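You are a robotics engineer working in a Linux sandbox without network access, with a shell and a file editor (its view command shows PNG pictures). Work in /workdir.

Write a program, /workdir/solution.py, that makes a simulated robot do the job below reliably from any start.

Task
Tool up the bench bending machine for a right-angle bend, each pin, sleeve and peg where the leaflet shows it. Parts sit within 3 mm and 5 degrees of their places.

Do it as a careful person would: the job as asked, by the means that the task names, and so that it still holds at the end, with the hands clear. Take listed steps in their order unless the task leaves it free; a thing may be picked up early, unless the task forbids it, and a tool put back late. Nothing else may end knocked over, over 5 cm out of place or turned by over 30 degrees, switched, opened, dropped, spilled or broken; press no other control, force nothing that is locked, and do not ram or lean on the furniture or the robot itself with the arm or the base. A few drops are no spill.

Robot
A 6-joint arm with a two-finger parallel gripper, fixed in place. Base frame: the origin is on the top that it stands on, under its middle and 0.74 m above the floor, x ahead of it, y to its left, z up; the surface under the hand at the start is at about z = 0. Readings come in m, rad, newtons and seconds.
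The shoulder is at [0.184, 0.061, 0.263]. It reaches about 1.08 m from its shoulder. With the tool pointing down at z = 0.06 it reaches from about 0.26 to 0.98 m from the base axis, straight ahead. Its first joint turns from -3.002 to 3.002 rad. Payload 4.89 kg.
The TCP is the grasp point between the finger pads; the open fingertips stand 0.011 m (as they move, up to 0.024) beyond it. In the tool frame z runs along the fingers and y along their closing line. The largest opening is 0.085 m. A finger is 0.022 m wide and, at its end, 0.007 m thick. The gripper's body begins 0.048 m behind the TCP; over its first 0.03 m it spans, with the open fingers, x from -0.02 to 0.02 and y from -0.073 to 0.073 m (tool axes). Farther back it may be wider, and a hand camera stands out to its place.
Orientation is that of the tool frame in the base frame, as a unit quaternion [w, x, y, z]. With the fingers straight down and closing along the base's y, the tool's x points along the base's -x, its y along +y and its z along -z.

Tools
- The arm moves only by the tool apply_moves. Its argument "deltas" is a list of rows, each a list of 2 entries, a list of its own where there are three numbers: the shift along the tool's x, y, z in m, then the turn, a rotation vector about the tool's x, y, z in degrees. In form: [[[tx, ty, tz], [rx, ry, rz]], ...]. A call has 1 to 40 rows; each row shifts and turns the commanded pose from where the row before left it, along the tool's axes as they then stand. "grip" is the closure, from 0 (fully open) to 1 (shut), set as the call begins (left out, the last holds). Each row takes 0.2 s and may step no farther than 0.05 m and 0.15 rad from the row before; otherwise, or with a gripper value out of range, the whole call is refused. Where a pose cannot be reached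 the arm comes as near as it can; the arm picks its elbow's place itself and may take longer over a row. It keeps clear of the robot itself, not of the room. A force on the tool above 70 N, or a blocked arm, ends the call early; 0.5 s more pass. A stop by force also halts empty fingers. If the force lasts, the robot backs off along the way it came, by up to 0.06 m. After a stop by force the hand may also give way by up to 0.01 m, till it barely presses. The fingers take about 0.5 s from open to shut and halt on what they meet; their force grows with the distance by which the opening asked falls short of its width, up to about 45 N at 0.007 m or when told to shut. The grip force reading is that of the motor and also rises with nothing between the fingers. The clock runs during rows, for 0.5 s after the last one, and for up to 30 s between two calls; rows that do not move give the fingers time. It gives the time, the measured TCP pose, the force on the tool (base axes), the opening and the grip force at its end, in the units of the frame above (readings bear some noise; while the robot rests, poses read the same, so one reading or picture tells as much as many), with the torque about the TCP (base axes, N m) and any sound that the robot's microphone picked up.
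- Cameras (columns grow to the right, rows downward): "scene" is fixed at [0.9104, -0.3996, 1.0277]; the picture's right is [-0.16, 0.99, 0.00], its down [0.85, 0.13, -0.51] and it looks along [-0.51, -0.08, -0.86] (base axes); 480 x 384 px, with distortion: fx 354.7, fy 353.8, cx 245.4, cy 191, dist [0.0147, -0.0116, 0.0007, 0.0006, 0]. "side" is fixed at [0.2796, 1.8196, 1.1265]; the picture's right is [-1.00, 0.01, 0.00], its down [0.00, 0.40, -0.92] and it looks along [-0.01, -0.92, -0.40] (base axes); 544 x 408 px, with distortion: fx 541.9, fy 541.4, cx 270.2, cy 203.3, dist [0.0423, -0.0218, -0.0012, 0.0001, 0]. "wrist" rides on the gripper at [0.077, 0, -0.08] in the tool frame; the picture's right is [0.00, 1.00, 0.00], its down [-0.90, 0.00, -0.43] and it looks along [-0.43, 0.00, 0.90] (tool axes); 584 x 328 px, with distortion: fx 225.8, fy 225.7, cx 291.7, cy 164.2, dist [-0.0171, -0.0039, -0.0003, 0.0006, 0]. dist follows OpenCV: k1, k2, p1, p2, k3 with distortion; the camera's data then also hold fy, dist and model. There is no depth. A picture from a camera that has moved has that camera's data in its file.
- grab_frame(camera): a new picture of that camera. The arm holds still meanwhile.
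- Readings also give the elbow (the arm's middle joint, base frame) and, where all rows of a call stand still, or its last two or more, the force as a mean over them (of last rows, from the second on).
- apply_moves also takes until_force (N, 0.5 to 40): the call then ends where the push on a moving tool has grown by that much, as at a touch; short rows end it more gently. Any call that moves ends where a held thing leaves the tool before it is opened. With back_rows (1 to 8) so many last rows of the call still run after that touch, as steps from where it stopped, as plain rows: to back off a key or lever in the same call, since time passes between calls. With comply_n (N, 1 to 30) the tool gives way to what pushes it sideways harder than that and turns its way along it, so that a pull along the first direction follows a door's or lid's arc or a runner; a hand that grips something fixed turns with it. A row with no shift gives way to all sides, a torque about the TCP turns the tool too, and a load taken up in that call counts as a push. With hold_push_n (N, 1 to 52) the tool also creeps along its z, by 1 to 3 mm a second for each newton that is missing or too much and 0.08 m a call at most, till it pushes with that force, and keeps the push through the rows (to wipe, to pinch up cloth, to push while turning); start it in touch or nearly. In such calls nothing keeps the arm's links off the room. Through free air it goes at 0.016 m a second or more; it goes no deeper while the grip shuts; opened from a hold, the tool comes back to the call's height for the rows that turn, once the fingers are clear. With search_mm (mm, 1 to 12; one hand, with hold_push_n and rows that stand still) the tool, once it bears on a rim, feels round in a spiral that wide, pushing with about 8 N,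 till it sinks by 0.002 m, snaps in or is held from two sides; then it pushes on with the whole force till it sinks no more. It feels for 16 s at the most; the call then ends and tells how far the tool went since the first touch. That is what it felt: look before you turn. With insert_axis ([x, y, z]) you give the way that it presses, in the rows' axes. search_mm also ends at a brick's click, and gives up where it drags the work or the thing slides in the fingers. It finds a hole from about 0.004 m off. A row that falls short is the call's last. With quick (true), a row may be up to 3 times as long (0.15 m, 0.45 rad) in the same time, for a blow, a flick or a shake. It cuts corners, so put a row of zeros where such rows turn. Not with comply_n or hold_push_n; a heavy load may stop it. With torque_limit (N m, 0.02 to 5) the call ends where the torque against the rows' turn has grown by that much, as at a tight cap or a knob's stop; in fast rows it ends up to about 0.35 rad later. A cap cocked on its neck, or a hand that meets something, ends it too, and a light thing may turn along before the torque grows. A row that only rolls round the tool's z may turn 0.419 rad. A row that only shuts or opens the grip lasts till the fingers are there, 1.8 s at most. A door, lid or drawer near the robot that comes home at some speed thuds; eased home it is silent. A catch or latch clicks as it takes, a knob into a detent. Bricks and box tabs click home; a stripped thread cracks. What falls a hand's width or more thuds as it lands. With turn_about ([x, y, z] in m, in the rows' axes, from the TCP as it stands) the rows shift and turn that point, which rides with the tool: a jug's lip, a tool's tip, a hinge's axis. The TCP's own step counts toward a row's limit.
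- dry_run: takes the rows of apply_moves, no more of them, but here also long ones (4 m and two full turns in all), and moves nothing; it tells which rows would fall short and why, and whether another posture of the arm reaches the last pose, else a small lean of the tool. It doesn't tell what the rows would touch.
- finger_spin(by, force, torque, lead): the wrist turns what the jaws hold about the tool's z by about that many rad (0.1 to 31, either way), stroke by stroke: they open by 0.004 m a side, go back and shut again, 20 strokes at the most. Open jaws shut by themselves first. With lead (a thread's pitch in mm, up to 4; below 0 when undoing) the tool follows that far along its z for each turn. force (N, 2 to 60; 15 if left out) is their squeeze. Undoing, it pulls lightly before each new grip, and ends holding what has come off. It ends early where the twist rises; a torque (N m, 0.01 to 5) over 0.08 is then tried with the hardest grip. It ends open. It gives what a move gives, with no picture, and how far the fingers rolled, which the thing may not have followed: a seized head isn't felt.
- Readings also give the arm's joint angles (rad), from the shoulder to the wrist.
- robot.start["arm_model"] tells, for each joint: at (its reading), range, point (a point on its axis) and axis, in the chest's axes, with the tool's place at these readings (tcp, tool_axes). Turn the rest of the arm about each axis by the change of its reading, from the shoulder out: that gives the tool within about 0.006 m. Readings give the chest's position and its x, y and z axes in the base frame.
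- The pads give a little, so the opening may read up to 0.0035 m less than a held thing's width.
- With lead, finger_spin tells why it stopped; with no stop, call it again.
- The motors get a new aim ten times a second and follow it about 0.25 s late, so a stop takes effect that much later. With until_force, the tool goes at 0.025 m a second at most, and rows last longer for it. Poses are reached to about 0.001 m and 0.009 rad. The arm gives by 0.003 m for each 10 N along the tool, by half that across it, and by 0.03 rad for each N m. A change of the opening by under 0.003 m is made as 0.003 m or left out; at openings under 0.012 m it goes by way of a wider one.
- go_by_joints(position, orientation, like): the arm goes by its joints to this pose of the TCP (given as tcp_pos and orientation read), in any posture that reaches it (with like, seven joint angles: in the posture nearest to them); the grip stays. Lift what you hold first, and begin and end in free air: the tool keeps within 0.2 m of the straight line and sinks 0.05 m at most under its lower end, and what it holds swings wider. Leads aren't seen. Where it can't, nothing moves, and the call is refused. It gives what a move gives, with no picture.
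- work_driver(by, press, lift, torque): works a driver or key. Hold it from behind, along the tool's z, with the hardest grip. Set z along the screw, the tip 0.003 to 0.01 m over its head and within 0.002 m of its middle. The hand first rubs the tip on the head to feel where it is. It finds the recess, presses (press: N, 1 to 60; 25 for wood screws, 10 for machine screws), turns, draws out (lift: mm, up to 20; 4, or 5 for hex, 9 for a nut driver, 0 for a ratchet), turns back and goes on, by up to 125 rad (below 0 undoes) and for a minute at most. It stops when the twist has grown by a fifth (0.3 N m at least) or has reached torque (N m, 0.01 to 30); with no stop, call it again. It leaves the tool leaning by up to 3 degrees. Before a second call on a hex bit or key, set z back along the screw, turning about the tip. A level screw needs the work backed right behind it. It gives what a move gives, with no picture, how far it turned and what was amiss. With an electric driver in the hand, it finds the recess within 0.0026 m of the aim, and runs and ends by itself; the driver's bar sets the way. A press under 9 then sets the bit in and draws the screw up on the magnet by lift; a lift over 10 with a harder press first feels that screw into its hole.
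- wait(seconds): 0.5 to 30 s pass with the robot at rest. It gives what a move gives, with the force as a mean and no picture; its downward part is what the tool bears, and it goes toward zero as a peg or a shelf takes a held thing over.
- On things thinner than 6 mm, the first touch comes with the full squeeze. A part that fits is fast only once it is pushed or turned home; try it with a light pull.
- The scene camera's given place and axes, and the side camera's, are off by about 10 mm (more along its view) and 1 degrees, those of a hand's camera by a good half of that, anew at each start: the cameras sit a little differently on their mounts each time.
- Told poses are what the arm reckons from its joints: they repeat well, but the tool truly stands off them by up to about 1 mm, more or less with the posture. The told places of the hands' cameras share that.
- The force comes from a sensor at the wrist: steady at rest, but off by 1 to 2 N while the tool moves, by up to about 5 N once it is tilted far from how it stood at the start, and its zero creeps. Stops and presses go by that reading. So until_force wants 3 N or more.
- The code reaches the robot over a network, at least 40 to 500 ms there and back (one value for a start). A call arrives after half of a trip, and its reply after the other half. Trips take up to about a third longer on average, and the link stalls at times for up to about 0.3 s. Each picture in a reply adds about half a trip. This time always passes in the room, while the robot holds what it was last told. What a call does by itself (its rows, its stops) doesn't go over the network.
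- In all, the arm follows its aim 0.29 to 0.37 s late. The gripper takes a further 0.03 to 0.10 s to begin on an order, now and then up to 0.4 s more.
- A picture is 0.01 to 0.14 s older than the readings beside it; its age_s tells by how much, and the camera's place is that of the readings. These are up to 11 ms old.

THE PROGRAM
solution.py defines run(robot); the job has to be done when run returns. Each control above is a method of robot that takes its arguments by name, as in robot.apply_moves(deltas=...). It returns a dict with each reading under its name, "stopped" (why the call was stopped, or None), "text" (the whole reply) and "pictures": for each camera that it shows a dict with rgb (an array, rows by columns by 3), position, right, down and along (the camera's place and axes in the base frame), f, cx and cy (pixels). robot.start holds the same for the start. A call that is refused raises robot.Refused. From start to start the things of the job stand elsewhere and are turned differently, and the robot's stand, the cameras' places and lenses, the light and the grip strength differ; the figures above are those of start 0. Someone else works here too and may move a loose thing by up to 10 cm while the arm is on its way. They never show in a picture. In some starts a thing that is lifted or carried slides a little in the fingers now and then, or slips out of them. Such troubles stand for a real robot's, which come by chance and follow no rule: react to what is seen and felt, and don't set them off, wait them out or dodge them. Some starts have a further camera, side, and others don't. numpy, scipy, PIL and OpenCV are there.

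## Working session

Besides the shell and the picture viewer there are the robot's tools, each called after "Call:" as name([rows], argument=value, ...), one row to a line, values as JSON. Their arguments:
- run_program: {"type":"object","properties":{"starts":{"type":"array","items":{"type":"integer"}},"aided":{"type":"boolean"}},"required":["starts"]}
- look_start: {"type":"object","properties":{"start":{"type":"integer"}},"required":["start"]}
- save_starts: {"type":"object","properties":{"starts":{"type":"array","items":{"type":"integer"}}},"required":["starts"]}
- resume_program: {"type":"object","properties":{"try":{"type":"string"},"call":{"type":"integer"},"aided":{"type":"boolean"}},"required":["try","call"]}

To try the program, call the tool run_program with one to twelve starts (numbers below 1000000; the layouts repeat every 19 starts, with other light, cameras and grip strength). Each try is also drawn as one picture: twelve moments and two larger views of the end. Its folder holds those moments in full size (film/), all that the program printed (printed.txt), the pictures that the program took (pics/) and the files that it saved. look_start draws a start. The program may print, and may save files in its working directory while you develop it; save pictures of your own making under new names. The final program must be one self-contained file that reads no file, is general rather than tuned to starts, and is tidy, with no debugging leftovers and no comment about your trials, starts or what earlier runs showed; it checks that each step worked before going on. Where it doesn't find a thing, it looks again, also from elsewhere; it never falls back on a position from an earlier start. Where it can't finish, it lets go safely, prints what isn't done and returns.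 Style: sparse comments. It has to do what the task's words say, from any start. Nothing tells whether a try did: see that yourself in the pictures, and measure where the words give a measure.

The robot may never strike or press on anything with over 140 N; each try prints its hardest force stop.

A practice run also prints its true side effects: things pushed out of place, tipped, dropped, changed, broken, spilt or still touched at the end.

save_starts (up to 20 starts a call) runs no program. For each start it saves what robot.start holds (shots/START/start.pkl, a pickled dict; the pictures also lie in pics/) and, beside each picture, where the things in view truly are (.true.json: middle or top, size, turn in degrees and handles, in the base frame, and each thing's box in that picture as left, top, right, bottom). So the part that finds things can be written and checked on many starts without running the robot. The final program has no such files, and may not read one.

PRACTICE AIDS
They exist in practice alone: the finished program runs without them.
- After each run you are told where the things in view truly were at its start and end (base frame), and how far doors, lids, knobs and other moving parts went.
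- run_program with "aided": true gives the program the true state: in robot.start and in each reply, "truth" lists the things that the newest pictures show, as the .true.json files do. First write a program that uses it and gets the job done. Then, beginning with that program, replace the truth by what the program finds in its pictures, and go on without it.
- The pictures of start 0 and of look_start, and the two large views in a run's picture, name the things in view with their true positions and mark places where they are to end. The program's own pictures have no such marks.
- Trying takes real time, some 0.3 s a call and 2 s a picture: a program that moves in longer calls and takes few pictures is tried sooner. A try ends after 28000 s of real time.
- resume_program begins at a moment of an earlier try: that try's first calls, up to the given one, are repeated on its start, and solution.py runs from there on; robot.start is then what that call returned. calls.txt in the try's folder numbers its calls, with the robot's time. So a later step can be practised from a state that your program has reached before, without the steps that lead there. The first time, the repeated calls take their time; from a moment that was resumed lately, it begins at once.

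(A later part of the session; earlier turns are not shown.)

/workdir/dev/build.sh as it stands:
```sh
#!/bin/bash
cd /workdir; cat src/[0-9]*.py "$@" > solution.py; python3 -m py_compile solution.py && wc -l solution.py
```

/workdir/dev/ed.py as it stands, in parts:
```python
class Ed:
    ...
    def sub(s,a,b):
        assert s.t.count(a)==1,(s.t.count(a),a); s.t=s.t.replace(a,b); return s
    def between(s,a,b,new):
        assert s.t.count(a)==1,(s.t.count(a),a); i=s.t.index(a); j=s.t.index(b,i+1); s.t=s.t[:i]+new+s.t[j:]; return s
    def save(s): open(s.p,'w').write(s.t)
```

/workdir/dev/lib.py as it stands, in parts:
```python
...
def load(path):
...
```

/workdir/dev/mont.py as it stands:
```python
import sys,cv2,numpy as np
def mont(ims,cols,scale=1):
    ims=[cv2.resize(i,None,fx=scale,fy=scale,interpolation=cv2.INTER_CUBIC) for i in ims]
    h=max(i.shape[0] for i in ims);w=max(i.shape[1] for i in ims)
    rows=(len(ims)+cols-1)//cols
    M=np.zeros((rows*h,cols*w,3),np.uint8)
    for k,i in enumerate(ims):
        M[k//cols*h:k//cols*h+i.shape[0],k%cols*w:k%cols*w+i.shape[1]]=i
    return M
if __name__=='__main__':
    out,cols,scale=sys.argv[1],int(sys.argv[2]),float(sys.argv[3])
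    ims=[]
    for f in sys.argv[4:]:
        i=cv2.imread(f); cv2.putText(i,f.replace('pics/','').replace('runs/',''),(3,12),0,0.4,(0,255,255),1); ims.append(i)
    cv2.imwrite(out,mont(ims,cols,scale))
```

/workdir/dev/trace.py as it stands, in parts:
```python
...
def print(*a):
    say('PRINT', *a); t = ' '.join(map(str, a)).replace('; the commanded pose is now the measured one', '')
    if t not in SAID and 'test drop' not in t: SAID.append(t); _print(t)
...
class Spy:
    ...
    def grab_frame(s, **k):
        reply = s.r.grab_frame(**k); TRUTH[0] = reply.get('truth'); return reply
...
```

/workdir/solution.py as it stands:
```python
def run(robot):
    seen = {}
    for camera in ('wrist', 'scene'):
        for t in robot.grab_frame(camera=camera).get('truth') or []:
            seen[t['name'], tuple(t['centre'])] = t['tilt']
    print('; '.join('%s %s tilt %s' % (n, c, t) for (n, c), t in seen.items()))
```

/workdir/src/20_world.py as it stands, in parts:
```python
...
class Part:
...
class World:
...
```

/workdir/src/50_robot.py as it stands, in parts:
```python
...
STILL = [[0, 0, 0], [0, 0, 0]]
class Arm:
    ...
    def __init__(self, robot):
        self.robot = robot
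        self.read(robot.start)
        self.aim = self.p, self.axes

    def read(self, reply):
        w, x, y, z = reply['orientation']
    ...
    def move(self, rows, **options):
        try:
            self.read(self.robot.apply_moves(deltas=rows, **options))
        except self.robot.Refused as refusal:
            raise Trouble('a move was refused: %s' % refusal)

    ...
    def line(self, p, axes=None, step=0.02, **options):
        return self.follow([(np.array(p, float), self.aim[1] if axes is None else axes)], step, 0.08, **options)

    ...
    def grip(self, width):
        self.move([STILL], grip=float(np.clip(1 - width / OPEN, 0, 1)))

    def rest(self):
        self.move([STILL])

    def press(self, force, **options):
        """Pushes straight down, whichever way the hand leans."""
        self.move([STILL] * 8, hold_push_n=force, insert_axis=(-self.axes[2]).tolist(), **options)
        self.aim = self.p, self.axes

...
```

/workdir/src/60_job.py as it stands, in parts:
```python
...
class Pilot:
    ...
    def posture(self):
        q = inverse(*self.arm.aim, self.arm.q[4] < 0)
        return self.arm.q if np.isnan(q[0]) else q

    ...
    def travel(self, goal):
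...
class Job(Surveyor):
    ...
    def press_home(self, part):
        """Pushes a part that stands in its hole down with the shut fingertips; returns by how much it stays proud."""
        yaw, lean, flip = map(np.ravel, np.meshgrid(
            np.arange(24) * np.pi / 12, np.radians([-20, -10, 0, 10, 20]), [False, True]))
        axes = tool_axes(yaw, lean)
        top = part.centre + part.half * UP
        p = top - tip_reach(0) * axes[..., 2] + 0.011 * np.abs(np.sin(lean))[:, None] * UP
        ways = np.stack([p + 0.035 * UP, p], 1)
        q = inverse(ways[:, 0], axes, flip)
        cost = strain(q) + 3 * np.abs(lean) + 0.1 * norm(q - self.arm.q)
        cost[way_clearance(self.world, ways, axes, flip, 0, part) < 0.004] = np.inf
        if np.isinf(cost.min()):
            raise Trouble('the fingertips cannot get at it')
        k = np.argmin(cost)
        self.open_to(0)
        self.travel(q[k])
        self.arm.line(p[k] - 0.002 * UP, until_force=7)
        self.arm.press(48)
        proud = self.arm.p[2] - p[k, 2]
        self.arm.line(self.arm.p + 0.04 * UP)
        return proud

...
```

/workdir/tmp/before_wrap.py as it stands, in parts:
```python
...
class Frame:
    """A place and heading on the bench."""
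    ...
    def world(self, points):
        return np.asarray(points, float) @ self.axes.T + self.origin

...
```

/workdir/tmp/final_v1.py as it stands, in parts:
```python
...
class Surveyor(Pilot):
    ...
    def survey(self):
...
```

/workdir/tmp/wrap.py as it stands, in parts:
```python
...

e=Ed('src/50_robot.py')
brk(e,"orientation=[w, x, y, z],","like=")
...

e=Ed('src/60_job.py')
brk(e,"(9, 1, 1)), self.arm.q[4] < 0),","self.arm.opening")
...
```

Call:
resume_program(try="028_start5020", call=244, aided=true)

```text
start 5020: the program ran to its end; ended at 574 s after 2 calls; force stops 0; side effects: none; picture: runs/029_start5020/film.png
truly, at the start (base frame, m): hardened pin middle [0.522, -0.615, 0.039], turned 104.0 degrees; large former middle [0.009, -0.285, 0.015], turned -67.0 degrees; hardened pin middle [0.406, -0.697, 0.043], turned 131.0 degrees; bright roller middle [0.197, -0.271, 0.015], turned -96.0 degrees; hardened pin middle [0.503, -0.682, 0.039], turned -118.0 degrees; stop sleeve middle [0.001, -0.394, 0.019], turned -143.0 degrees; angle peg middle [0.306, -0.685, 0.024], turned -180.0 degrees; leaflet middle [-0.225, -0.492, 0.133], turned 134.0 degrees
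truly, at the end (base frame, m): hardened pin middle [0.192, -0.427, 0.081], turned 82.0 degrees; large former middle [0.191, -0.509, 0.087], turned -7.0 degrees; hardened pin middle [0.33, -0.566, 0.081], turned 124.0 degrees; bright roller middle [0.191, -0.427, 0.087], turned -94.0 degrees; hardened pin middle [0.191, -0.509, 0.081], turned -140.0 degrees; stop sleeve middle [0.33, -0.566, 0.091], turned -28.0 degrees; angle peg middle [0.11, -0.591, 0.075], turned -135.0 degrees; leaflet middle [-0.225, -0.492, 0.133], turned 134.0 degrees; pin holder middle [0.402, -0.735, 0.014], turned 131.0 degrees
hardened pin (0.192, -0.427, 0.081) tilt 0; large former (0.191, -0.509, 0.087) tilt 0; hardened pin (0.33, -0.566, 0.081) tilt 0; bright roller (0.191, -0.427, 0.087) tilt 0; hardened pin (0.191, -0.509, 0.081) tilt 0; stop sleeve (0.33, -0.566, 0.091) tilt 0; angle peg (0.11, -0.591, 0.075) tilt 3; leaflet (-0.225, -0.492, 0.133) tilt 0; pin holder (0.402, -0.735, 0.014) tilt 0
```

Call:
resume_program(try="027_start5003", call=189, aided=true)

```text
start 5003: the program ran to its end; ended at 419 s after 2 calls; force stops 0; side effects: none; picture: runs/030_start5003/film.png
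truly, at the start (base frame, m): hardened pin middle [0.496, -0.531, 0.039], turned -68.0 degrees; large former middle [-0.072, -0.34, 0.015], turned 10.0 degrees; hardened pin middle [0.422, -0.424, 0.039], turned 159.0 degrees; bright roller middle [0.229, -0.346, 0.015], turned -112.0 degrees; hardened pin middle [0.403, -0.776, 0.039], turned -126.0 degrees; stop sleeve middle [-0.146, -0.264, 0.019], turned 145.0 degrees; angle peg middle [0.238, -0.748, 0.03], turned 140.0 degrees; pin holder middle [0.276, -0.743, 0.014], turned 140.0 degrees; leaflet middle [-0.278, -0.423, 0.133], turned 120.0 degrees
truly, at the end (base frame, m): hardened pin middle [0.105, -0.425, 0.081], turned -110.0 degrees; large former middle [0.101, -0.507, 0.087], turned 55.0 degrees; hardened pin middle [0.236, -0.572, 0.081], turned 132.0 degrees; bright roller middle [0.105, -0.425, 0.087], turned -135.0 degrees; hardened pin middle [0.101, -0.507, 0.081], turned -153.0 degrees; stop sleeve middle [0.236, -0.572, 0.091], turned -147.0 degrees; angle peg middle [0.014, -0.583, 0.075], turned 114.0 degrees; pin holder middle [0.276, -0.743, 0.014], turned 140.0 degrees; leaflet middle [-0.278, -0.423, 0.133], turned 120.0 degrees
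hardened pin (0.105, -0.425, 0.081) tilt 0; large former (0.101, -0.507, 0.087) tilt 0; hardened pin (0.236, -0.572, 0.081) tilt 0; bright roller (0.105, -0.425, 0.087) tilt 0; hardened pin (0.101, -0.507, 0.081) tilt 0; stop sleeve (0.236, -0.572, 0.091) tilt 0; angle peg (0.014, -0.583, 0.075) tilt 3; pin holder (0.276, -0.743, 0.014) tilt 0; leaflet (-0.278, -0.423, 0.133) tilt 0
```

Call:
resume_program(try="027_start5012", call=264, aided=true)

```text
start 5012: the program ran to its end; ended at 517 s after 2 calls; force stops 0; side effects: none; picture: runs/031_start5012/film.png
truly, at the start (base frame, m): hardened pin middle [0.607, -0.507, 0.039], turned -99.0 degrees; large former middle [0.369, -0.159, 0.015], turned 38.0 degrees; hardened pin middle [0.556, -0.314, 0.039], turned -175.0 degrees; bright roller middle [0.036, -0.409, 0.015], turned 50.0 degrees; hardened pin middle [0.611, -0.588, 0.039], turned -141.0 degrees; stop sleeve middle [0.1, -0.269, 0.019], turned 168.0 degrees; angle peg middle [0.525, -0.621, 0.028], turned 100.0 degrees
truly, at the end (base frame, m):
```

```bash
cd /workdir && python3 dev/mont.py tmp/m.png 3 0.8 runs/028_start5020/pics/{226,244,246,249,257,259,270,272,275}_wrist.png
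```

```text
(no output)
```

View /workdir/tmp/m.png

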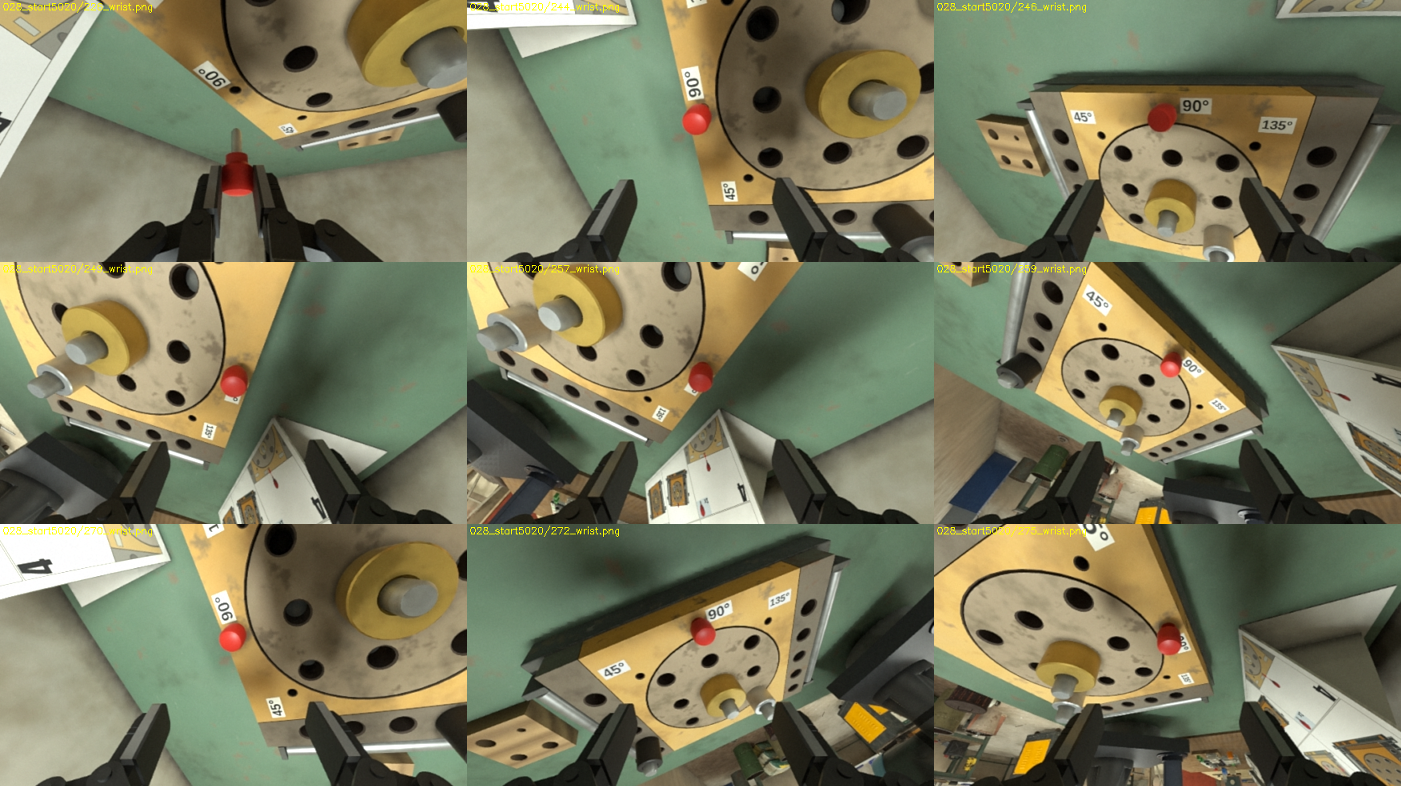

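```bash
cd /workdir && cp tmp/final_v1.py solution.py && export OMP_NUM_THREADS=1 && python3 - <<'E'
import glob,pickle,numpy as np
from collections import Counter
C=Counter()
for f in sorted(glob.glob('runs/*/survey.pkl')):
    try: d=pickle.load(open(f,'rb'))
    except Exception: continue
    seq=[]
    for r in d.get('rec',[]):
        for t in r.get('truth') or []:
            if t['name']=='angle peg' and 0.072<t['centre'][2]<0.095 and t['tilt']<20:
                e=(t['centre'][2],t['tilt'])
                if not seq or seq[-1]!=e: seq.append(e)
            elif t['centre'][2] in (0.081,0.087,0.091,0.082,0.088,0.092) and t['tilt']<20: C[t['name'],t['tilt']]+=1
    if seq: print(f.split('/')[1],seq,end=' | ')
print(); print(sorted(C.items()))
E
grep -h -A12 "put(le peg" runs/022_start*/log.txt | grep "lower\|press" | cut -c1-60,150-330 | head -60
```

```text
014_start2 [(0.074, 0)] | 014_start6 [(0.08, 0)] | 015_start11 [(0.074, 0)] | 015_start18 [(0.074, 0)] | 015_start5 [(0.084, 0), (0.074, 0)] | 019_start60 [(0.074, 1)] | 021_start10 [(0.075, 2)] | 021_start12 [(0.074, 0)] | 021_start29 [(0.074, 0)] | 021_start4 [(0.074, 1)] | 
[(('bright roller', 0), 533), (('hardened pin', 0), 2876), (('hardened pin', 1), 208), (('large former', 0), 541), (('stop sleeve', 0), 573)]
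 624   lower(cost 0.0 lean 0 , 0) -> True off [ 0.6  0.8 -0.
 675   lower(cost 0.3 lean -29 , 0) -> True off [-1.  -0.4  
 740   lower(cost 0.0 lean 52 , 0.022) -> True off [-0.3 -0.
 755   press(48) -> None p[ 492.  -240.6  122.3] f[-9.  8. 4
 757  press_home(le peg@[ 491.8 -241.7   74. ] ax[-0. -0.  1
 694   lower(cost 0.0 lean 0 , 0) -> True off [0.3 0.3 0.1] 
 765    press(10, 5) -> None p[430.4 327.4 107.1] f[ 0. -0. pose i
 769    press(30) -> None p[430.7 326.8  96.5] f[-7. -0. 30.
 769   lower(cost 0.0 lean 52 , 0.022) -> True off [ 1.4 -1.
 786   press(48) -> None p[426.7 346.3 122.1] f[-11.  -3.  4
 489   lower(cost 0.0 lean 0 , 0) -> True off [0.8 0.2 0. ] 
 536   lower(cost 0.0 lean 67 , 0.022) -> True off [ 0.3 -0.
 553   press(48) -> None p[ 120.6 -614.6  121.7] f[ 1. 14. 4
 555  press_home(le peg@[ 120.8 -615.    74. ] ax[-0.  0.  1
 540   lower(cost 0.0 lean 0 , 0) -> True off [-0.5 -0.1  0.
 623    press(10, 5) -> None p[ 124.3 -626.3  104.2] f[-1.  ed pose i
 626    press(30) -> None p[ 125.  -626.3   98.4] f[-2. 11. 
 626   lower(cost 0.0 lean -30 , 0.022) -> True off [ 2.5 -3
 640   press(48) -> None p[ 109.  -621.5  122.6] f[-0. 13. 4
 645    press(10, 5) -> None p[ 185.2 -493.6  111.1] f[-2.  ed pose i
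 650    press(30) -> None p[ 186.  -493.6  101.3] f[ 1.  4. 
 650   lower(cost 0.0 lean 0 , 0.022) -> True off [-1.4 -0.5
 664   press(48) -> None p[ 187.6 -493.6  122.1] f[-0. 14. 4
 522    press(10, 5) -> None p[  46.3 -696.5  111.2] f[-0.  ed pose i
 527    press(30) -> None p[  46.  -696.3  102.3] f[ 2. 12. 
 527   lower(cost 0.0 lean 0 , 0.022) -> True off [-0.1 -2.2
 540   press(48) -> None p[  45.8 -694.2  123.3] f[ 2. 16. 4
 537   lower(cost 0.0 lean 0 , 0.022) -> True off [-0.1 -0.5
 552   press(48) -> None p[ 250.7 -610.8  122.6] f[-2. 16. 4
 554  press_home(le peg@[ 251.1 -611.1   74. ] ax[-0. -0.  1
 525    press(10, 5) -> None p[  92.8 -623.1  101.8] f[-0. -ed pose i
 525   lower(cost 0.0 lean 0 , 0.022) -> True off [-0.8 -0.4
 538   press(48) -> None p[  94.1 -623.2  122.4] f[ 1. 15. 4
 540  press_home(le peg@[  93.9 -622.8   74. ] ax[-0. -0.  1
 809    press(10, 5) -> None p[ 122.  -596.2  108.6] f[-0.  ed pose i
 814    press(30) -> None p[ 123.  -596.3   98. ] f[ 2. 10. 
 814   lower(cost 0.0 lean 35 , 0.022) -> True off [ 1.6 -2.
 827   press(48) -> None p[ 110.3 -590.2  122.6] f[ 1. 16. 4
 521   lower(cost 0.0 lean 0 , 0.022) -> True off [-0.6 -0. 
 533   press(48) -> None p[  55.8 -595.3  121.9] f[ 4. 12. 4
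 535  press_home(le peg@[  56.1 -594.7   74. ] ax[0. 0. 1.])
 596   lower(cost 0.0 lean 0 , 0) -> True off [-0.   0.3  0.
 644   lower(cost 0.4 lean -30 , 0) -> True off [ 0.  -0.2 -
 705    press(10, 5) -> None p[ 476.8 -252.6   99.9] f[-0.  ed pose i
 709    press(30) -> None p[ 476.9 -253.3   94.6] f[ 0.  5. 
 709   lower(cost 0.0 lean 52 , 0.022) -> True off [-0.8 -0.
 725   press(48) -> None p[ 491.7 -241.8  122.1] f[-10.   9.
 759   lower(cost 0.0 lean 0 , 0) -> True off [-0.4 -0.6  0.
 815    press(10, 5) -> None p[428.7 326.  100.1] f[-3.  0. pose i
 818    press(30) -> None p[429.2 326.6  94.4] f[-6.  0. 29.
 818   lower(cost 0.1 lean 52 , 0.022) -> True off [-0.  -1.
 834   press(48) -> None p[426.1 345.7 122.3] f[-11.  -7.  4
 836  press_home(le peg@[426.  345.7  74. ] ax[0. 0. 1.]) ->
```

```bash
cd /workdir && cat > dev/x7.py <<'E'


# ==== development only: experiments on the seated peg
NAMES = {'hardened pin': PIN, 'stop sleeve': STOP, 'bright roller': ROLLER, 'large former': FORMER, 'angle peg': PEG}
class Wrap:
    def __init__(s, r): s.r = r
    def __getattr__(s, n): return getattr(s.r, n)
def setup(robot):
    np.set_printoptions(precision=1, suppress=True)
    robot = Wrap(robot); shot = robot.grab_frame(camera='wrist')
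    robot.start = dict(robot.apply_moves(deltas=[STILL]), pictures=shot['pictures'])
    T = {(t['name'], tuple(t['centre'])): t for t in shot['truth'] + robot.grab_frame(camera='scene')['truth']}.values()
    at = {t['name']: np.array(t['centre']) for t in T}
    d = at['angle peg'] - at['large former']
    job = Job(robot); w = job.world = World(Frame(*at['large former'][:2], np.arctan2(d[1], d[0]) - np.pi / 2)); w.ceiling = 0
    w.parts = [Part(NAMES[t['name']], t['centre']) for t in T if t['name'] in NAMES]
    for t in T:
        if t['name'] == 'leaflet':
            f = Frame(*t['centre'][:2], np.radians(t['yaw'])); w.leaflet = Frame(*f.world([0, -.0965, 0])[:2], f.yaw)
    return job, [p for p in w.parts if p.kind is PEG][0]
def run(robot):
    job, peg = setup(robot); arm = job.arm; home = job.posture()
    def tell(label):
        job.travel(home); arm.grip(OPEN)
        print(label, [(t['centre'], t['tilt']) for t in robot.grab_frame(camera='wrist')['truth'] if t['name'] == 'angle peg'])
    def push(force, shift=np.zeros(3), **o):
        arm.move([[(arm.axes.T @ shift / 6).tolist(), [0, 0, 0]]] * 6 + [STILL] * 2, hold_push_n=force, insert_axis=(-arm.axes[2]).tolist(), **o)
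        arm.aim = arm.p, arm.axes
        print('   ', force, shift * 1000, 'p', arm.p * 1000, 'f', arm.force, (arm.stopped or '')[:80])
    def plain(force):
        push(force); print(arm.text[:400]); arm.rest(); print('   rest', arm.p * 1000, arm.force)
    def eased(force):
        push(force)
        for _ in range(2): push(force, arm.force * [1, 1, 0] * 0.00012)
    for name, f in (('plain', plain), ('eased', eased), ('plain', plain), ('eased', eased)):
        arm.press = f
        try: job.press_home(peg)
        except Trouble as e: print(e); arm.line(arm.p + 0.04 * UP)
        tell(name)
E
dev/build.sh dev/x7.py
```

```text
1903 solution.py
```

Call:
resume_program(try="028_start5020", call=244, aided=true)

```text
start 5020: the program ran to its end; ended at 641 s after 41 calls; force stops 0; side effects: none; picture: runs/032_start5020/film.png
truly, at the start (base frame, m): hardened pin middle [0.522, -0.615, 0.039], turned 104.0 degrees; large former middle [0.009, -0.285, 0.015], turned -67.0 degrees; hardened pin middle [0.406, -0.697, 0.043], turned 131.0 degrees; bright roller middle [0.197, -0.271, 0.015], turned -96.0 degrees; hardened pin middle [0.503, -0.682, 0.039], turned -118.0 degrees; stop sleeve middle [0.001, -0.394, 0.019], turned -143.0 degrees; angle peg middle [0.306, -0.685, 0.024], turned -180.0 degrees; leaflet middle [-0.225, -0.492, 0.133], turned 134.0 degrees
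truly, at the end (base frame, m): hardened pin middle [0.192, -0.427, 0.081], turned 82.0 degrees; large former middle [0.191, -0.509, 0.087], turned -7.0 degrees; hardened pin middle [0.33, -0.566, 0.081], turned 124.0 degrees; bright roller middle [0.191, -0.427, 0.087], turned -94.0 degrees; hardened pin middle [0.191, -0.509, 0.081], turned -140.0 degrees; stop sleeve middle [0.33, -0.566, 0.091], turned -28.0 degrees; angle peg middle [0.11, -0.59, 0.074], turned -135.0 degrees; leaflet middle [-0.225, -0.492, 0.133], turned 134.0 degrees; pin holder middle [0.402, -0.735, 0.014], turned 131.0 degrees
    48 [0. 0. 0.] p [ 109.9 -590.6  122.6] f [ 0.9 13.4 47. ] 
time_s: 583.8
tcp_pos: [0.1099, -0.5906, 0.1226]
orientation: [0.002, 0.384, 0.923, 0.001]
contact_force: [0.9, 13.4, 47.0]
mean force: [0.65, 10.99, 39.34]
wrist_torque: [0.57, -0.03, 0.03]
opening: 0.0
grasp_force: 16.2
joint angles: [-1.716, 0.485, 0.0, 1.862, 2.346, 1.567, -0.929]
elbow: [0.0381, -0.197, 0.6389]
joints allow a turn about the tool's z of: [3.84, -2.094]
chest position: [0.0, 0.
   rest [ 109.9 -590.5  122.6] [ 0.9 13.3 47.1]
plain [([0.11, -0.591, 0.075], 3)]
    48 [0. 0. 0.] p [ 109.7 -591.7  122.5] f [ 1.2 13.6 47.1] 
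    48 [0.1 1.6 0. ] p [ 109.8 -590.2  122.1] f [ 0.2  9.1 47.7] 
    48 [0.  1.1 0. ] p [ 109.8 -590.1  122.1] f [-0.2  9.  47.9] 
eased [([0.11, -0.59, 0.074], 0)]
    48 [0. 0. 0.] p [ 110.4 -590.7  121.9] f [ 0.4 14.5 49.1] 
time_s: 616.8
tcp_pos: [0.1104, -0.5907, 0.1219]
orientation: [0.0, 0.383, 0.924, -0.002]
contact_force: [0.4, 14.5, 49.1]
mean force: [0.1, 11.4, 38.89]
wrist_torque: [0.44, -0.17, 0.01]
opening: 0.0
grasp_force: 16.1
joint angles: [-1.714, 0.485, 0.0, 1.866, 2.353, 1.571, -0.929]
elbow: [0.0389, -0.1969, 0.6393]
joints allow a turn about the tool's z of: [3.84, -2.094]
chest position: [0.0, 0.00
   rest [ 110.4 -590.7  121.9] [ 0.4 14.6 49. ]
plain [([0.11, -0.59, 0.074], 0)]
    48 [0. 0. 0.] p [ 110.4 -591.4  121.9] f [ 0.2 14.1 47.1] 
    48 [0.  1.7 0. ] p [ 110.4 -591.1  121.9] f [ 0.   7.8 47.6] 
    48 [0.  0.9 0. ] p [ 110.4 -591.   121.9] f [ 0.6  3.9 46.7] 
eased [([0.11, -0.59, 0.074], 0)]
```

```bash
cd /workdir && python3 - <<'E'
import sys; sys.path.insert(0,'dev')
from ed import Ed
Ed('src/50_robot.py').between("    def press(self, force, **options):","        self.aim = self.p, self.axes\n\n    def swing",
'''    def press(self, force, give=0.0, **options):
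        """Pushes straight down, whichever way the hand leans; it yields to a side load by give (m per N)."""
        aside = [(self.axes.T @ (self.force * [give, give, 0]) / 6).tolist(), [0, 0, 0]] if give else STILL
        self.move([aside] * 6 + [STILL] * 2, hold_push_n=force, insert_axis=(-self.axes[2]).tolist(), **options)
''').save()
Ed('src/60_job.py').sub("        self.arm.press(48)\n","""        for give in (0, 0.00012, 0.00012):  # a side load would leave the part cocked
            self.arm.press(48, give)
""").save()
E
cat > dev/tilts.py <<'E'


# ==== development only: print the last true tilts
_run = run
class Spy:
    def __init__(s, r): s.r, s.last = r, {}
    def __getattr__(s, n): return getattr(s.r, n)
    def grab_frame(s, **k):
        reply = s.r.grab_frame(**k); now = {}
        for t in reply.get('truth') or []: now.setdefault(t['name'].split()[-1], []).append(t['tilt'])
        s.last.update(now); return reply
def run(robot):
    robot = Spy(robot); _run(robot); print('tilts', robot.last)
E
dev/build.sh dev/tilts.py
```

```text
1879 solution.py
```

Call:
run_program(starts=[5020,5003,120,5007,5009,5014,5015,5012], aided=true)

```text
start 5020: the program ran to its end; ended at 880 s after 382 calls; force stops 0; side effects: none; picture: runs/033_start5020/film.png
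truly, at the start (base frame, m): hardened pin middle [0.522, -0.615, 0.039], turned 104.0 degrees; large former middle [0.009, -0.285, 0.015], turned -67.0 degrees; hardened pin middle [0.406, -0.697, 0.043], turned 131.0 degrees; bright roller middle [0.197, -0.271, 0.015], turned -96.0 degrees; hardened pin middle [0.503, -0.682, 0.039], turned -118.0 degrees; stop sleeve middle [0.001, -0.394, 0.019], turned -143.0 degrees; angle peg middle [0.306, -0.685, 0.024], turned -180.0 degrees; leaflet middle [-0.225, -0.492, 0.133], turned 134.0 degrees
truly, at the end (base frame, m): 
The pin in the centre of the turntable: stopped on the way: stopped in row 19: the held thing left the tool; the commanded pose is now the measured one
The pin in the centre of the turntable: it slipped out of the fingers
The stop sleeve on the pin in the left rail: the fingers missed
The stop sleeve on the pin in the left rail: it slipped out of the fingers
tilts {'pin': [0, 0, 179], 'former': [0], 'roller': [0], 'sleeve': [0], 'peg': [180], 'leaflet': [0], 'holder': [0]}

start 5003: the program ran to its end; ended at 431 s after 181 calls; force stops 0; side effects: none; picture: runs/033_start5003/film.png
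truly, at the start (base frame, m): hardened pin middle [0.496, -0.531, 0.039], turned -68.0 degrees; large former middle [-0.072, -0.34, 0.015], turned 10.0 degrees; hardened pin middle [0.422, -0.424, 0.039], turned 159.0 degrees; bright roller middle [0.229, -0.346, 0.015], turned -112.0 degrees; hardened pin middle [0.403, -0.776, 0.039], turned -126.0 degrees; stop sleeve middle [-0.146, -0.264, 0.019], turned 145.0 degrees; angle peg middle [0.238, -0.748, 0.03], turned 140.0 degrees; pin holder middle [0.276, -0.743, 0.014], turned 140.0 degrees; leaflet middle [-0.278, -0.423, 0.133], turned 120.0 degrees
truly, at the end (base frame, m): hardened pin middle [0.106, -0.425, 0.081], turned -110.0 degrees; large former middle [0.101, -0.507, 0.087], turned 55.0 degrees; hardened pin middle [0.235, -0.572, 0.081], turned 132.0 degrees; bright roller middle [0.106, -0.425, 0.087], turned -135.0 degrees; hardened pin middle [0.101, -0.507, 0.081], turned -148.0 degrees; stop sleeve middle [0.236, -0.572, 0.091], turned -147.0 degrees; angle peg middle [0.015, -0.583, 0.075], turned 110.0 degrees
tilts {'pin': [0, 0, 0], 'former': [0], 'roller': [0], 'sleeve': [0], 'peg': [3], 'leaflet': [0], 'holder': [0]}

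start 120: the program ran to its end; ended at 433 s after 189 calls; force stops 0; side effects: none; picture: runs/033_start120/film.png
truly, at the start (base frame, m): hardened pin middle [0.496, -0.531, 0.039], turned -68.0 degrees; large former middle [-0.072, -0.34, 0.015], turned 10.0 degrees; hardened pin middle [0.422, -0.424, 0.039], turned 159.0 degrees; bright roller middle [0.229, -0.346, 0.015], turned -112.0 degrees; hardened pin middle [0.403, -0.776, 0.039], turned -126.0 degrees; stop sleeve middle [-0.146, -0.264, 0.019], turned 145.0 degrees; angle peg middle [0.238, -0.748, 0.03], turned 140.0 degrees; pin holder middle [0.276, -0.743, 0.014], turned 140.0 degrees
truly, at the end (base frame, m): hardened pin middle [0.235, -0.572, 0.081], turned -88.0 degrees; large former middle [0.1, -0.508, 0.087], turned 55.0 degrees; hardened pin middle [0.1, -0.507, 0.081], turned 122.0 degrees; bright roller middle [0.106, -0.425, 0.087], turned -128.0 degrees; hardened pin middle [0.105, -0.425, 0.081], turned -155.0 degrees; stop sleeve middle [0.234, -0.572, 0.091], turned -147.0 degrees; angle peg middle [0.015, -0.583, 0.074], turned 122.0 degrees; pin holder middle [0.276, -0.743, 0.014], turned 141.0 degrees; leaflet middle [-0.278, -0.423, 0.133], turned 120.0 degrees
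tilts {'pin': [0, 0, 0], 'former': [0], 'roller': [0], 'sleeve': [0], 'peg': [0], 'leaflet': [0], 'holder': [0]}

start 5007: the program ran to its end; ended at 474 s after 233 calls; force stops 0; side effects: none; picture: runs/033_start5007/film.png
truly, at the start (base frame, m): hardened pin middle [0.664, 0.126, 0.039], turned 35.0 degrees; large former middle [0.49, 0.107, 0.015], turned -164.0 degrees; hardened pin middle [0.668, 0.05, 0.01], turned 5.0 degrees; bright roller middle [0.243, -0.199, 0.015], turned 118.0 degrees; hardened pin middle [0.738, -0.191, 0.039], turned 49.0 degrees; stop sleeve middle [0.11, -0.23, 0.019], turned -59.0 degrees; angle peg middle [0.708, -0.093, 0.024], turned 82.0 degrees
truly, at the end (base frame, m): hardened pin middle [0.411, -0.079, 0.081], turned 4.0 degrees; large former middle [0.477, -0.129, 0.087], turned 169.0 degrees; hardened pin middle [0.606, -0.053, 0.081], turned -22.0 degrees; bright roller middle [0.411, -0.079, 0.087], turned 164.0 degrees; hardened pin middle [0.477, -0.129, 0.081], turned 37.0 degrees; stop sleeve middle [0.606, -0.053, 0.091], turned -28.0 degrees; angle peg middle [0.492, -0.242, 0.074], turned -134.0 degrees; pin holder middle [0.773, -0.034, 0.014], turned -172.0 degrees
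tilts {'pin': [0, 0, 0], 'former': [0], 'roller': [0], 'sleeve': [0], 'peg': [0], 'holder': [0], 'leaflet': [0]}

start 5009: the program ran to its end; ended at 2031 s after 1115 calls; force stops 0; side effects: none; picture: runs/033_start5009/film.png
truly, at the start (base frame, m): hardened pin middle [0.146, 0.76, 0.039], turned 148.0 degrees; large former middle [0.275, 0.134, 0.015], turned -14.0 degrees; hardened pin middle [0.171, 0.601, 0.039], turned 74.0 degrees; bright roller middle [0.279, -0.008, 0.015], turned -109.0 degrees; hardened pin middle [0.312, 0.719, 0.039], turned 17.0 degrees; stop sleeve middle [0.22, 0.068, 0.019], turned -178.0 degrees; angle peg middle [0.418, 0.628, 0.011], turned -171.0 degrees
truly, at the end (base frame, m): 
The stop sleeve on the pin in the left rail: it slipped out of the fingers
The stop sleeve on the pin in the left rail: stopped on the way: stopped in row 23: the held thing left the tool; the commanded pose is now the measured one
The stop sleeve on the pin in the left rail: it slipped out of the fingers
The bright roller on the front right pin: it slipped out of the fingers
The angle peg in the 90 degree hole: it slipped out of the fingers
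The angle peg in the 90 degree hole: stopped on the way: stopped in row 7: the held thing left the tool; the commanded pose is now the measured one
Not done: angle peg in the 90 degree hole
tilts {'pin': [0, 0, 0], 'former': [0], 'roller': [0], 'sleeve': [180], 'peg': [180], 'holder': [0], 'leaflet': [0]}

start 5014: the program ran to its end; ended at 553 s after 281 calls; force stops 0; side effects: none; picture: runs/033_start5014/film.png
truly, at the start (base frame, m): hardened pin middle [0.508, -0.51, 0.039], turned 111.0 degrees; large former middle [0.027, -0.28, 0.015], turned -169.0 degrees; hardened pin middle [0.449, -0.483, 0.039], turned -73.0 degrees; bright roller middle [-0.119, -0.41, 0.015], turned 124.0 degrees; hardened pin middle [0.484, -0.766, 0.043], turned 142.0 degrees; stop sleeve middle [-0.016, -0.393, 0.019], turned -155.0 degrees; angle peg middle [0.4, -0.707, 0.011], turned -123.0 degrees
truly, at the end (base frame, m): hardened pin middle [0.187, -0.447, 0.081], turned 74.0 degrees; large former middle [0.194, -0.528, 0.087], turned -77.0 degrees; hardened pin middle [0.194, -0.528, 0.081], turned -109.0 degrees; bright roller middle [0.187, -0.446, 0.087], turned 156.0 degrees; hardened pin middle [0.337, -0.572, 0.081], turned 137.0 degrees; stop sleeve middle [0.337, -0.571, 0.091], turned -95.0 degrees; angle peg middle [0.122, -0.616, 0.074], turned -51.0 degrees
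The large former on the centre pin: stopped on the way: stopped in row 7: the held thing left the tool; the commanded pose is now the measured one
tilts {'pin': [0, 0, 0], 'former': [0], 'roller': [0], 'sleeve': [0], 'peg': [0], 'holder': [0], 'leaflet': [0]}

start 5015: the program ran to its end; ended at 438 s after 209 calls; force stops 0; side effects: none; picture: runs/033_start5015/film.png
truly, at the start (base frame, m): hardened pin middle [0.58, -0.593, 0.039], turned -81.0 degrees; large former middle [0.161, -0.271, 0.015], turned 158.0 degrees; hardened pin middle [0.398, -0.475, 0.039], turned 52.0 degrees; bright roller middle [-0.067, -0.289, 0.015], turned -55.0 degrees; hardened pin middle [0.501, -0.497, 0.039], turned -24.0 degrees; stop sleeve middle [0.024, -0.353, 0.019], turned 93.0 degrees; angle peg middle [0.367, -0.766, 0.011], turned -94.0 degrees; leaflet middle [-0.252, -0.421, 0.133], turned 122.0 degrees
truly, at the end (base frame, m): hardened pin middle [0.187, -0.457, 0.081], turned -108.0 degrees; large former middle [0.188, -0.539, 0.087], turned 169.0 degrees; hardened pin middle [0.328, -0.593, 0.081], turned 42.0 degrees; bright roller middle [0.186, -0.457, 0.087], turned -16.0 degrees; hardened pin middle [0.189, -0.539, 0.081], turned -57.0 degrees; stop sleeve middle [0.328, -0.593, 0.091], turned 156.0 degrees; angle peg middle [0.109, -0.621, 0.074], turned -12.0 degrees; pin holder middle [0.449, -0.764, 0.014], turned 166.0 degrees
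tilts {'pin': [0, 0, 0], 'former': [0], 'roller': [0], 'sleeve': [0], 'peg': [0], 'holder': [0], 'leaflet': [0]}

start 5012: the program ran to its end; ended at 365 s after 184 calls; force stops 0; side effects: none; picture: runs/033_start5012/film.png
truly, at the start (base frame, m): hardened pin middle [0.607, -0.507, 0.039], turned -99.0 degrees; large former middle [0.369, -0.159, 0.015], turned 38.0 degrees; hardened pin middle [0.556, -0.314, 0.039], turned -175.0 degrees; bright roller middle [0.036, -0.409, 0.015], turned 50.0 degrees; hardened pin middle [0.611, -0.588, 0.039], turned -141.0 degrees; stop sleeve middle [0.1, -0.269, 0.019], turned 168.0 degrees; angle peg middle [0.525, -0.621, 0.028], turned 100.0 degrees
truly, at the end (base frame, m): hardened pin middle [0.303, -0.379, 0.081], turned -124.0 degrees; large former middle [0.316, -0.459, 0.087], turned 11.0 degrees; hardened pin middle [0.463, -0.492, 0.081], turned 168.0 degrees; bright roller middle [0.303, -0.379, 0.087], turned 85.0 degrees; hardened pin middle [0.316, -0.459, 0.081], turned -158.0 degrees; stop sleeve middle [0.462, -0.492, 0.091], turned -116.0 degrees; angle peg middle [0.25, -0.553, 0.074], turned 75.0 degrees; pin holder middle [0.518, -0.661, 0.014], turned 126.0 degrees
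tilts {'pin': [0, 0, 0], 'former': [0], 'roller': [0], 'sleeve': [0], 'peg': [0], 'holder': [0], 'leaflet': [0]}
```

```bash
cd /workdir && dev/build.sh && ls runs/033_start5009/pics/*.png | xargs -n1 basename | sed 's/_wrist.png//' | sort -n | tr '\n' ' '; echo; ls runs/033_start5020/pics/*.png | xargs -n1 basename | sed 's/_wrist.png//' | sort -n | tail -22 | tr '\n' ' '; python3 -c "
import cv2
a=cv2.imread('runs/033_start5020/film.png'); cv2.imwrite('tmp/m.png',a[600:])"
```

```text
1866 solution.py
000 000_scene.png 000_side.png 004 006 009 011 014 016 019 021 024 027 034 037 039 042 046 056 065 069 080 089 092 103 111 114 132 134 136 140 142 144 147 150 166 168 171 173 175 177 180 183 193 202 205 219 221 224 226 228 230 232 236 246 254 257 272 274 277 279 281 283 285 288 298 304 308 315 322 326 335 342 345 347 349 352 365 367 369 373 375 377 379 382 392 400 403 410 415 418 427 434 437 443 448 451 461 469 472 482 490 493 495 497 500 517 519 521 523 525 527 529 533 542 550 553 563 571 574 583 589 592 595 597 600 609 615 618 628 636 639 641 643 646 652 661 664 671 679 682 684 686 690 699 705 708 717 725 729 731 733 736 745 753 756 764 770 773 775 777 779 781 783 786 795 804 807 814 820 823 832 840 843 853 861 864 873 881 884 893 901 905 914 922 925 934 942 945 954 959 963 972 977 980 987 992 995 1004 1012 1015 1025 1033 1036 1045 1053 1056 1065 1073 1076 1086 1094 1097 1106 1114 1117 1126 1134 1137 1143 1151 1155 1164 1172 1175 1177 1179 
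312 316 325 334 339 349 354 357 359 361 367 376 384 388 390 392 396 403 421 424 426 428 
```

View /workdir/runs/033_start5009/film.png

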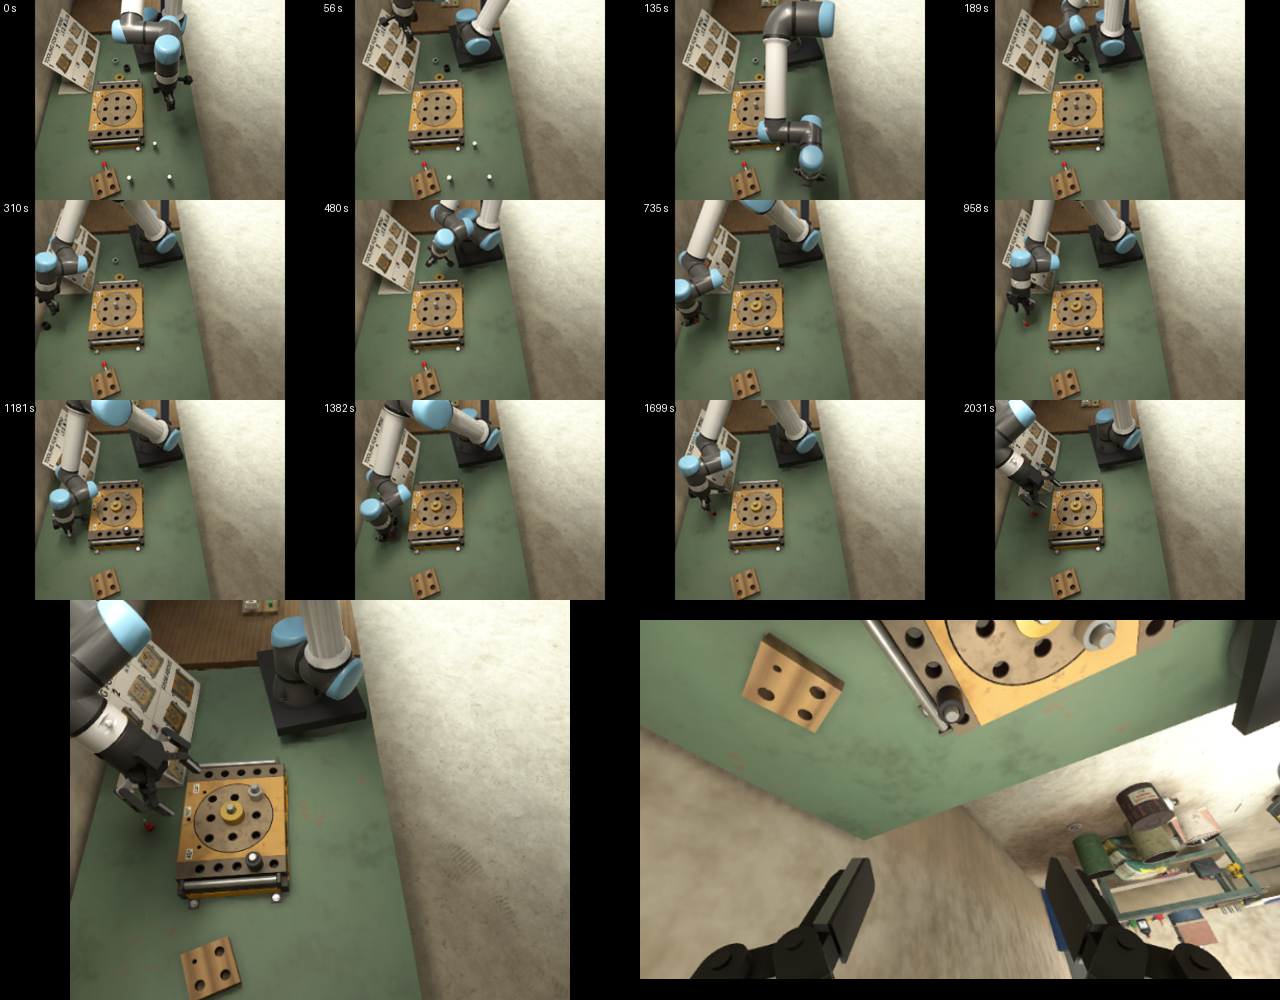

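View /workdir/tmp/m.png

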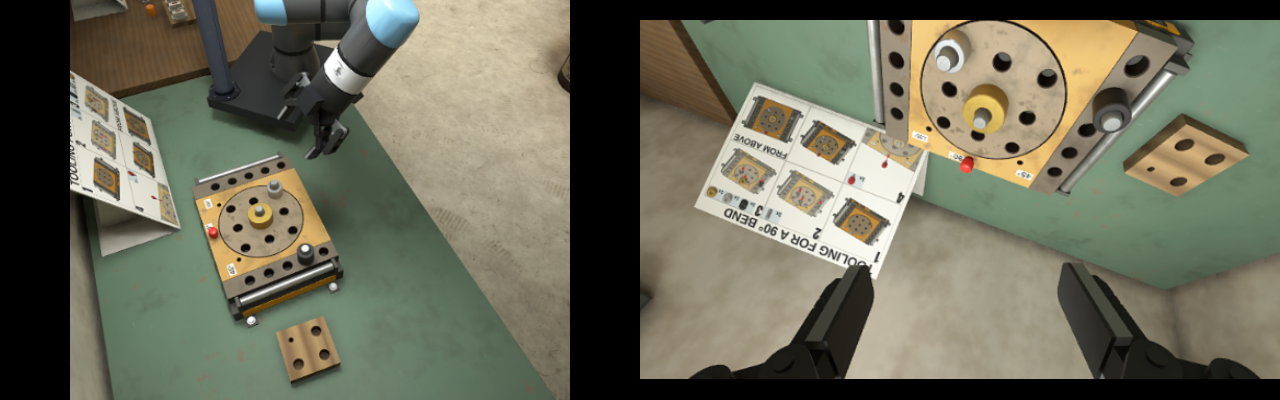

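```bash
cd /workdir && python3 dev/mont.py tmp/m.png 4 0.6 runs/033_start5009/pics/{382,392,400,403,410,415,418,427,434,437,443,448,451,461,469,472,482,490,500,533}_wrist.png; sed -n 60,90p dev/lib.py; cat dev/cover.py
```

```text
    w.parts=[Part(KN[n],c,a) for n,c,a in r['parts']]
    w.holder=r['holder'] and Frame(*r['holder']); w.leaflet=r['leaflet'] and Frame(*r['leaflet'])
    return w
def fmt(p): return 'None' if p is None else '%s@%s ax%s'%(p.kind.name[-6:],(p.centre*1000).round(1),p.axis.round(2))
exec(open('/workdir/dev/lib.py').read())
import os
if not os.path.exists('tmp/worlds.pkl'):
    W={}
    for s in range(19):
        V,M,T,d=load('tmp/sv%d.pkl'%s); W[s]=(d['machine'],T)
    pickle.dump(W,open('tmp/worlds.pkl','wb'))
W=pickle.load(open('tmp/worlds.pkl','rb'))
def case(n):
    rng=np.random.default_rng(n)
    while True:
        s=rng.integers(19); w=true_world(Frame(*W[s][0]),W[s][1])
        if not w.leaflet or not w.holder or len(w.parts)!=7: continue
        k=rng.integers(7); slot=SETUP[k]; G=lambda sl: Part(sl.kind,w.machine.world([*sl.place,sl.height]))
        for sl in SETUP[:k+1]:
            old=[p for p in w.parts if p.kind is sl.kind and p.centre[2]<.06][0]; w.parts.remove(old)
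            if sl is not slot: w.parts.append(G(sl))
        goal=G(slot); c=old.centre+(goal.centre-old.centre)*rng.random()+rng.normal(0,.03,3); a=rng.uniform(0,6.28); d=np.array([np.cos(a),np.sin(a),0])
        up=slot.kind.bore and rng.random()<.4
        p=Part(slot.kind,c,UP if up else np.cross(d,UP)); p.centre[2]=p.half if up else p.radius
        w.leaflet_margin=0
        def gap(p):
            b=p.balls(); return (w.gap(b[:,:3],None,-1)-b[:,3]).min()-.001
        if gap(p)<0.002: continue
        run=0
        while gap(p)>0.0003 and run<(.1 if up or slot.kind is PEG else .3): g=min(gap(p),.02); p.centre+=d*g; run+=g
        if gap(p)>0.0003: continue
        if not up and rng.random()<.5:
            for _ in range(60):
                o=[Part(p.kind,p.centre+.0004*np.cross(UP,p.axis),rot(Z,t)@p.axis) for t in (.03,-.03)]; o=max(o,key=gap)
                if gap(o)<0: break
                p=o
                while 0.003>gap(p)>.0003: p.centre+=np.cross(UP,p.axis)*.0003
        w.leaflet_margin=.009; w.parts.append(p)
        b=p.balls()[:,:3]; what=min([(np.min(f(b)),n) for f,n in ((w.machine_gap,'machine'),(w.holder_gap,'holder'),(w.leaflet_gap,'leaflet'),(plate_gap,'plate'),(lambda b:.012,'other'))])[1]
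        return s,w,p,goal,slot,what
if __name__=='__main__':
    from collections import Counter; C=Counter()
    for n in eval(sys.argv[1]):
        s,w,p,goal,slot,what=case(n); rng=np.random.default_rng(0); res='direct'; t=time.time(); p0=fmt(p)
        for it in range(3):
            st=next(plan_steps(w,p,goal,slot.depth,rng),None)
            if not st: res='stuck'; continue
            if st[0] is goal: break
            res='via%d'%it; w.parts.remove(p); p=st[0]; w.parts.append(p)
        else: res='FAIL'+res
        C[what,res]+=1
        if res not in('direct','via0'): print(n,s,what,res,p0,(w.machine.local(p.centre)*1000).round(),'%.0fs'%(time.time()-t),flush=True)
    print(sorted(C.items()))
```

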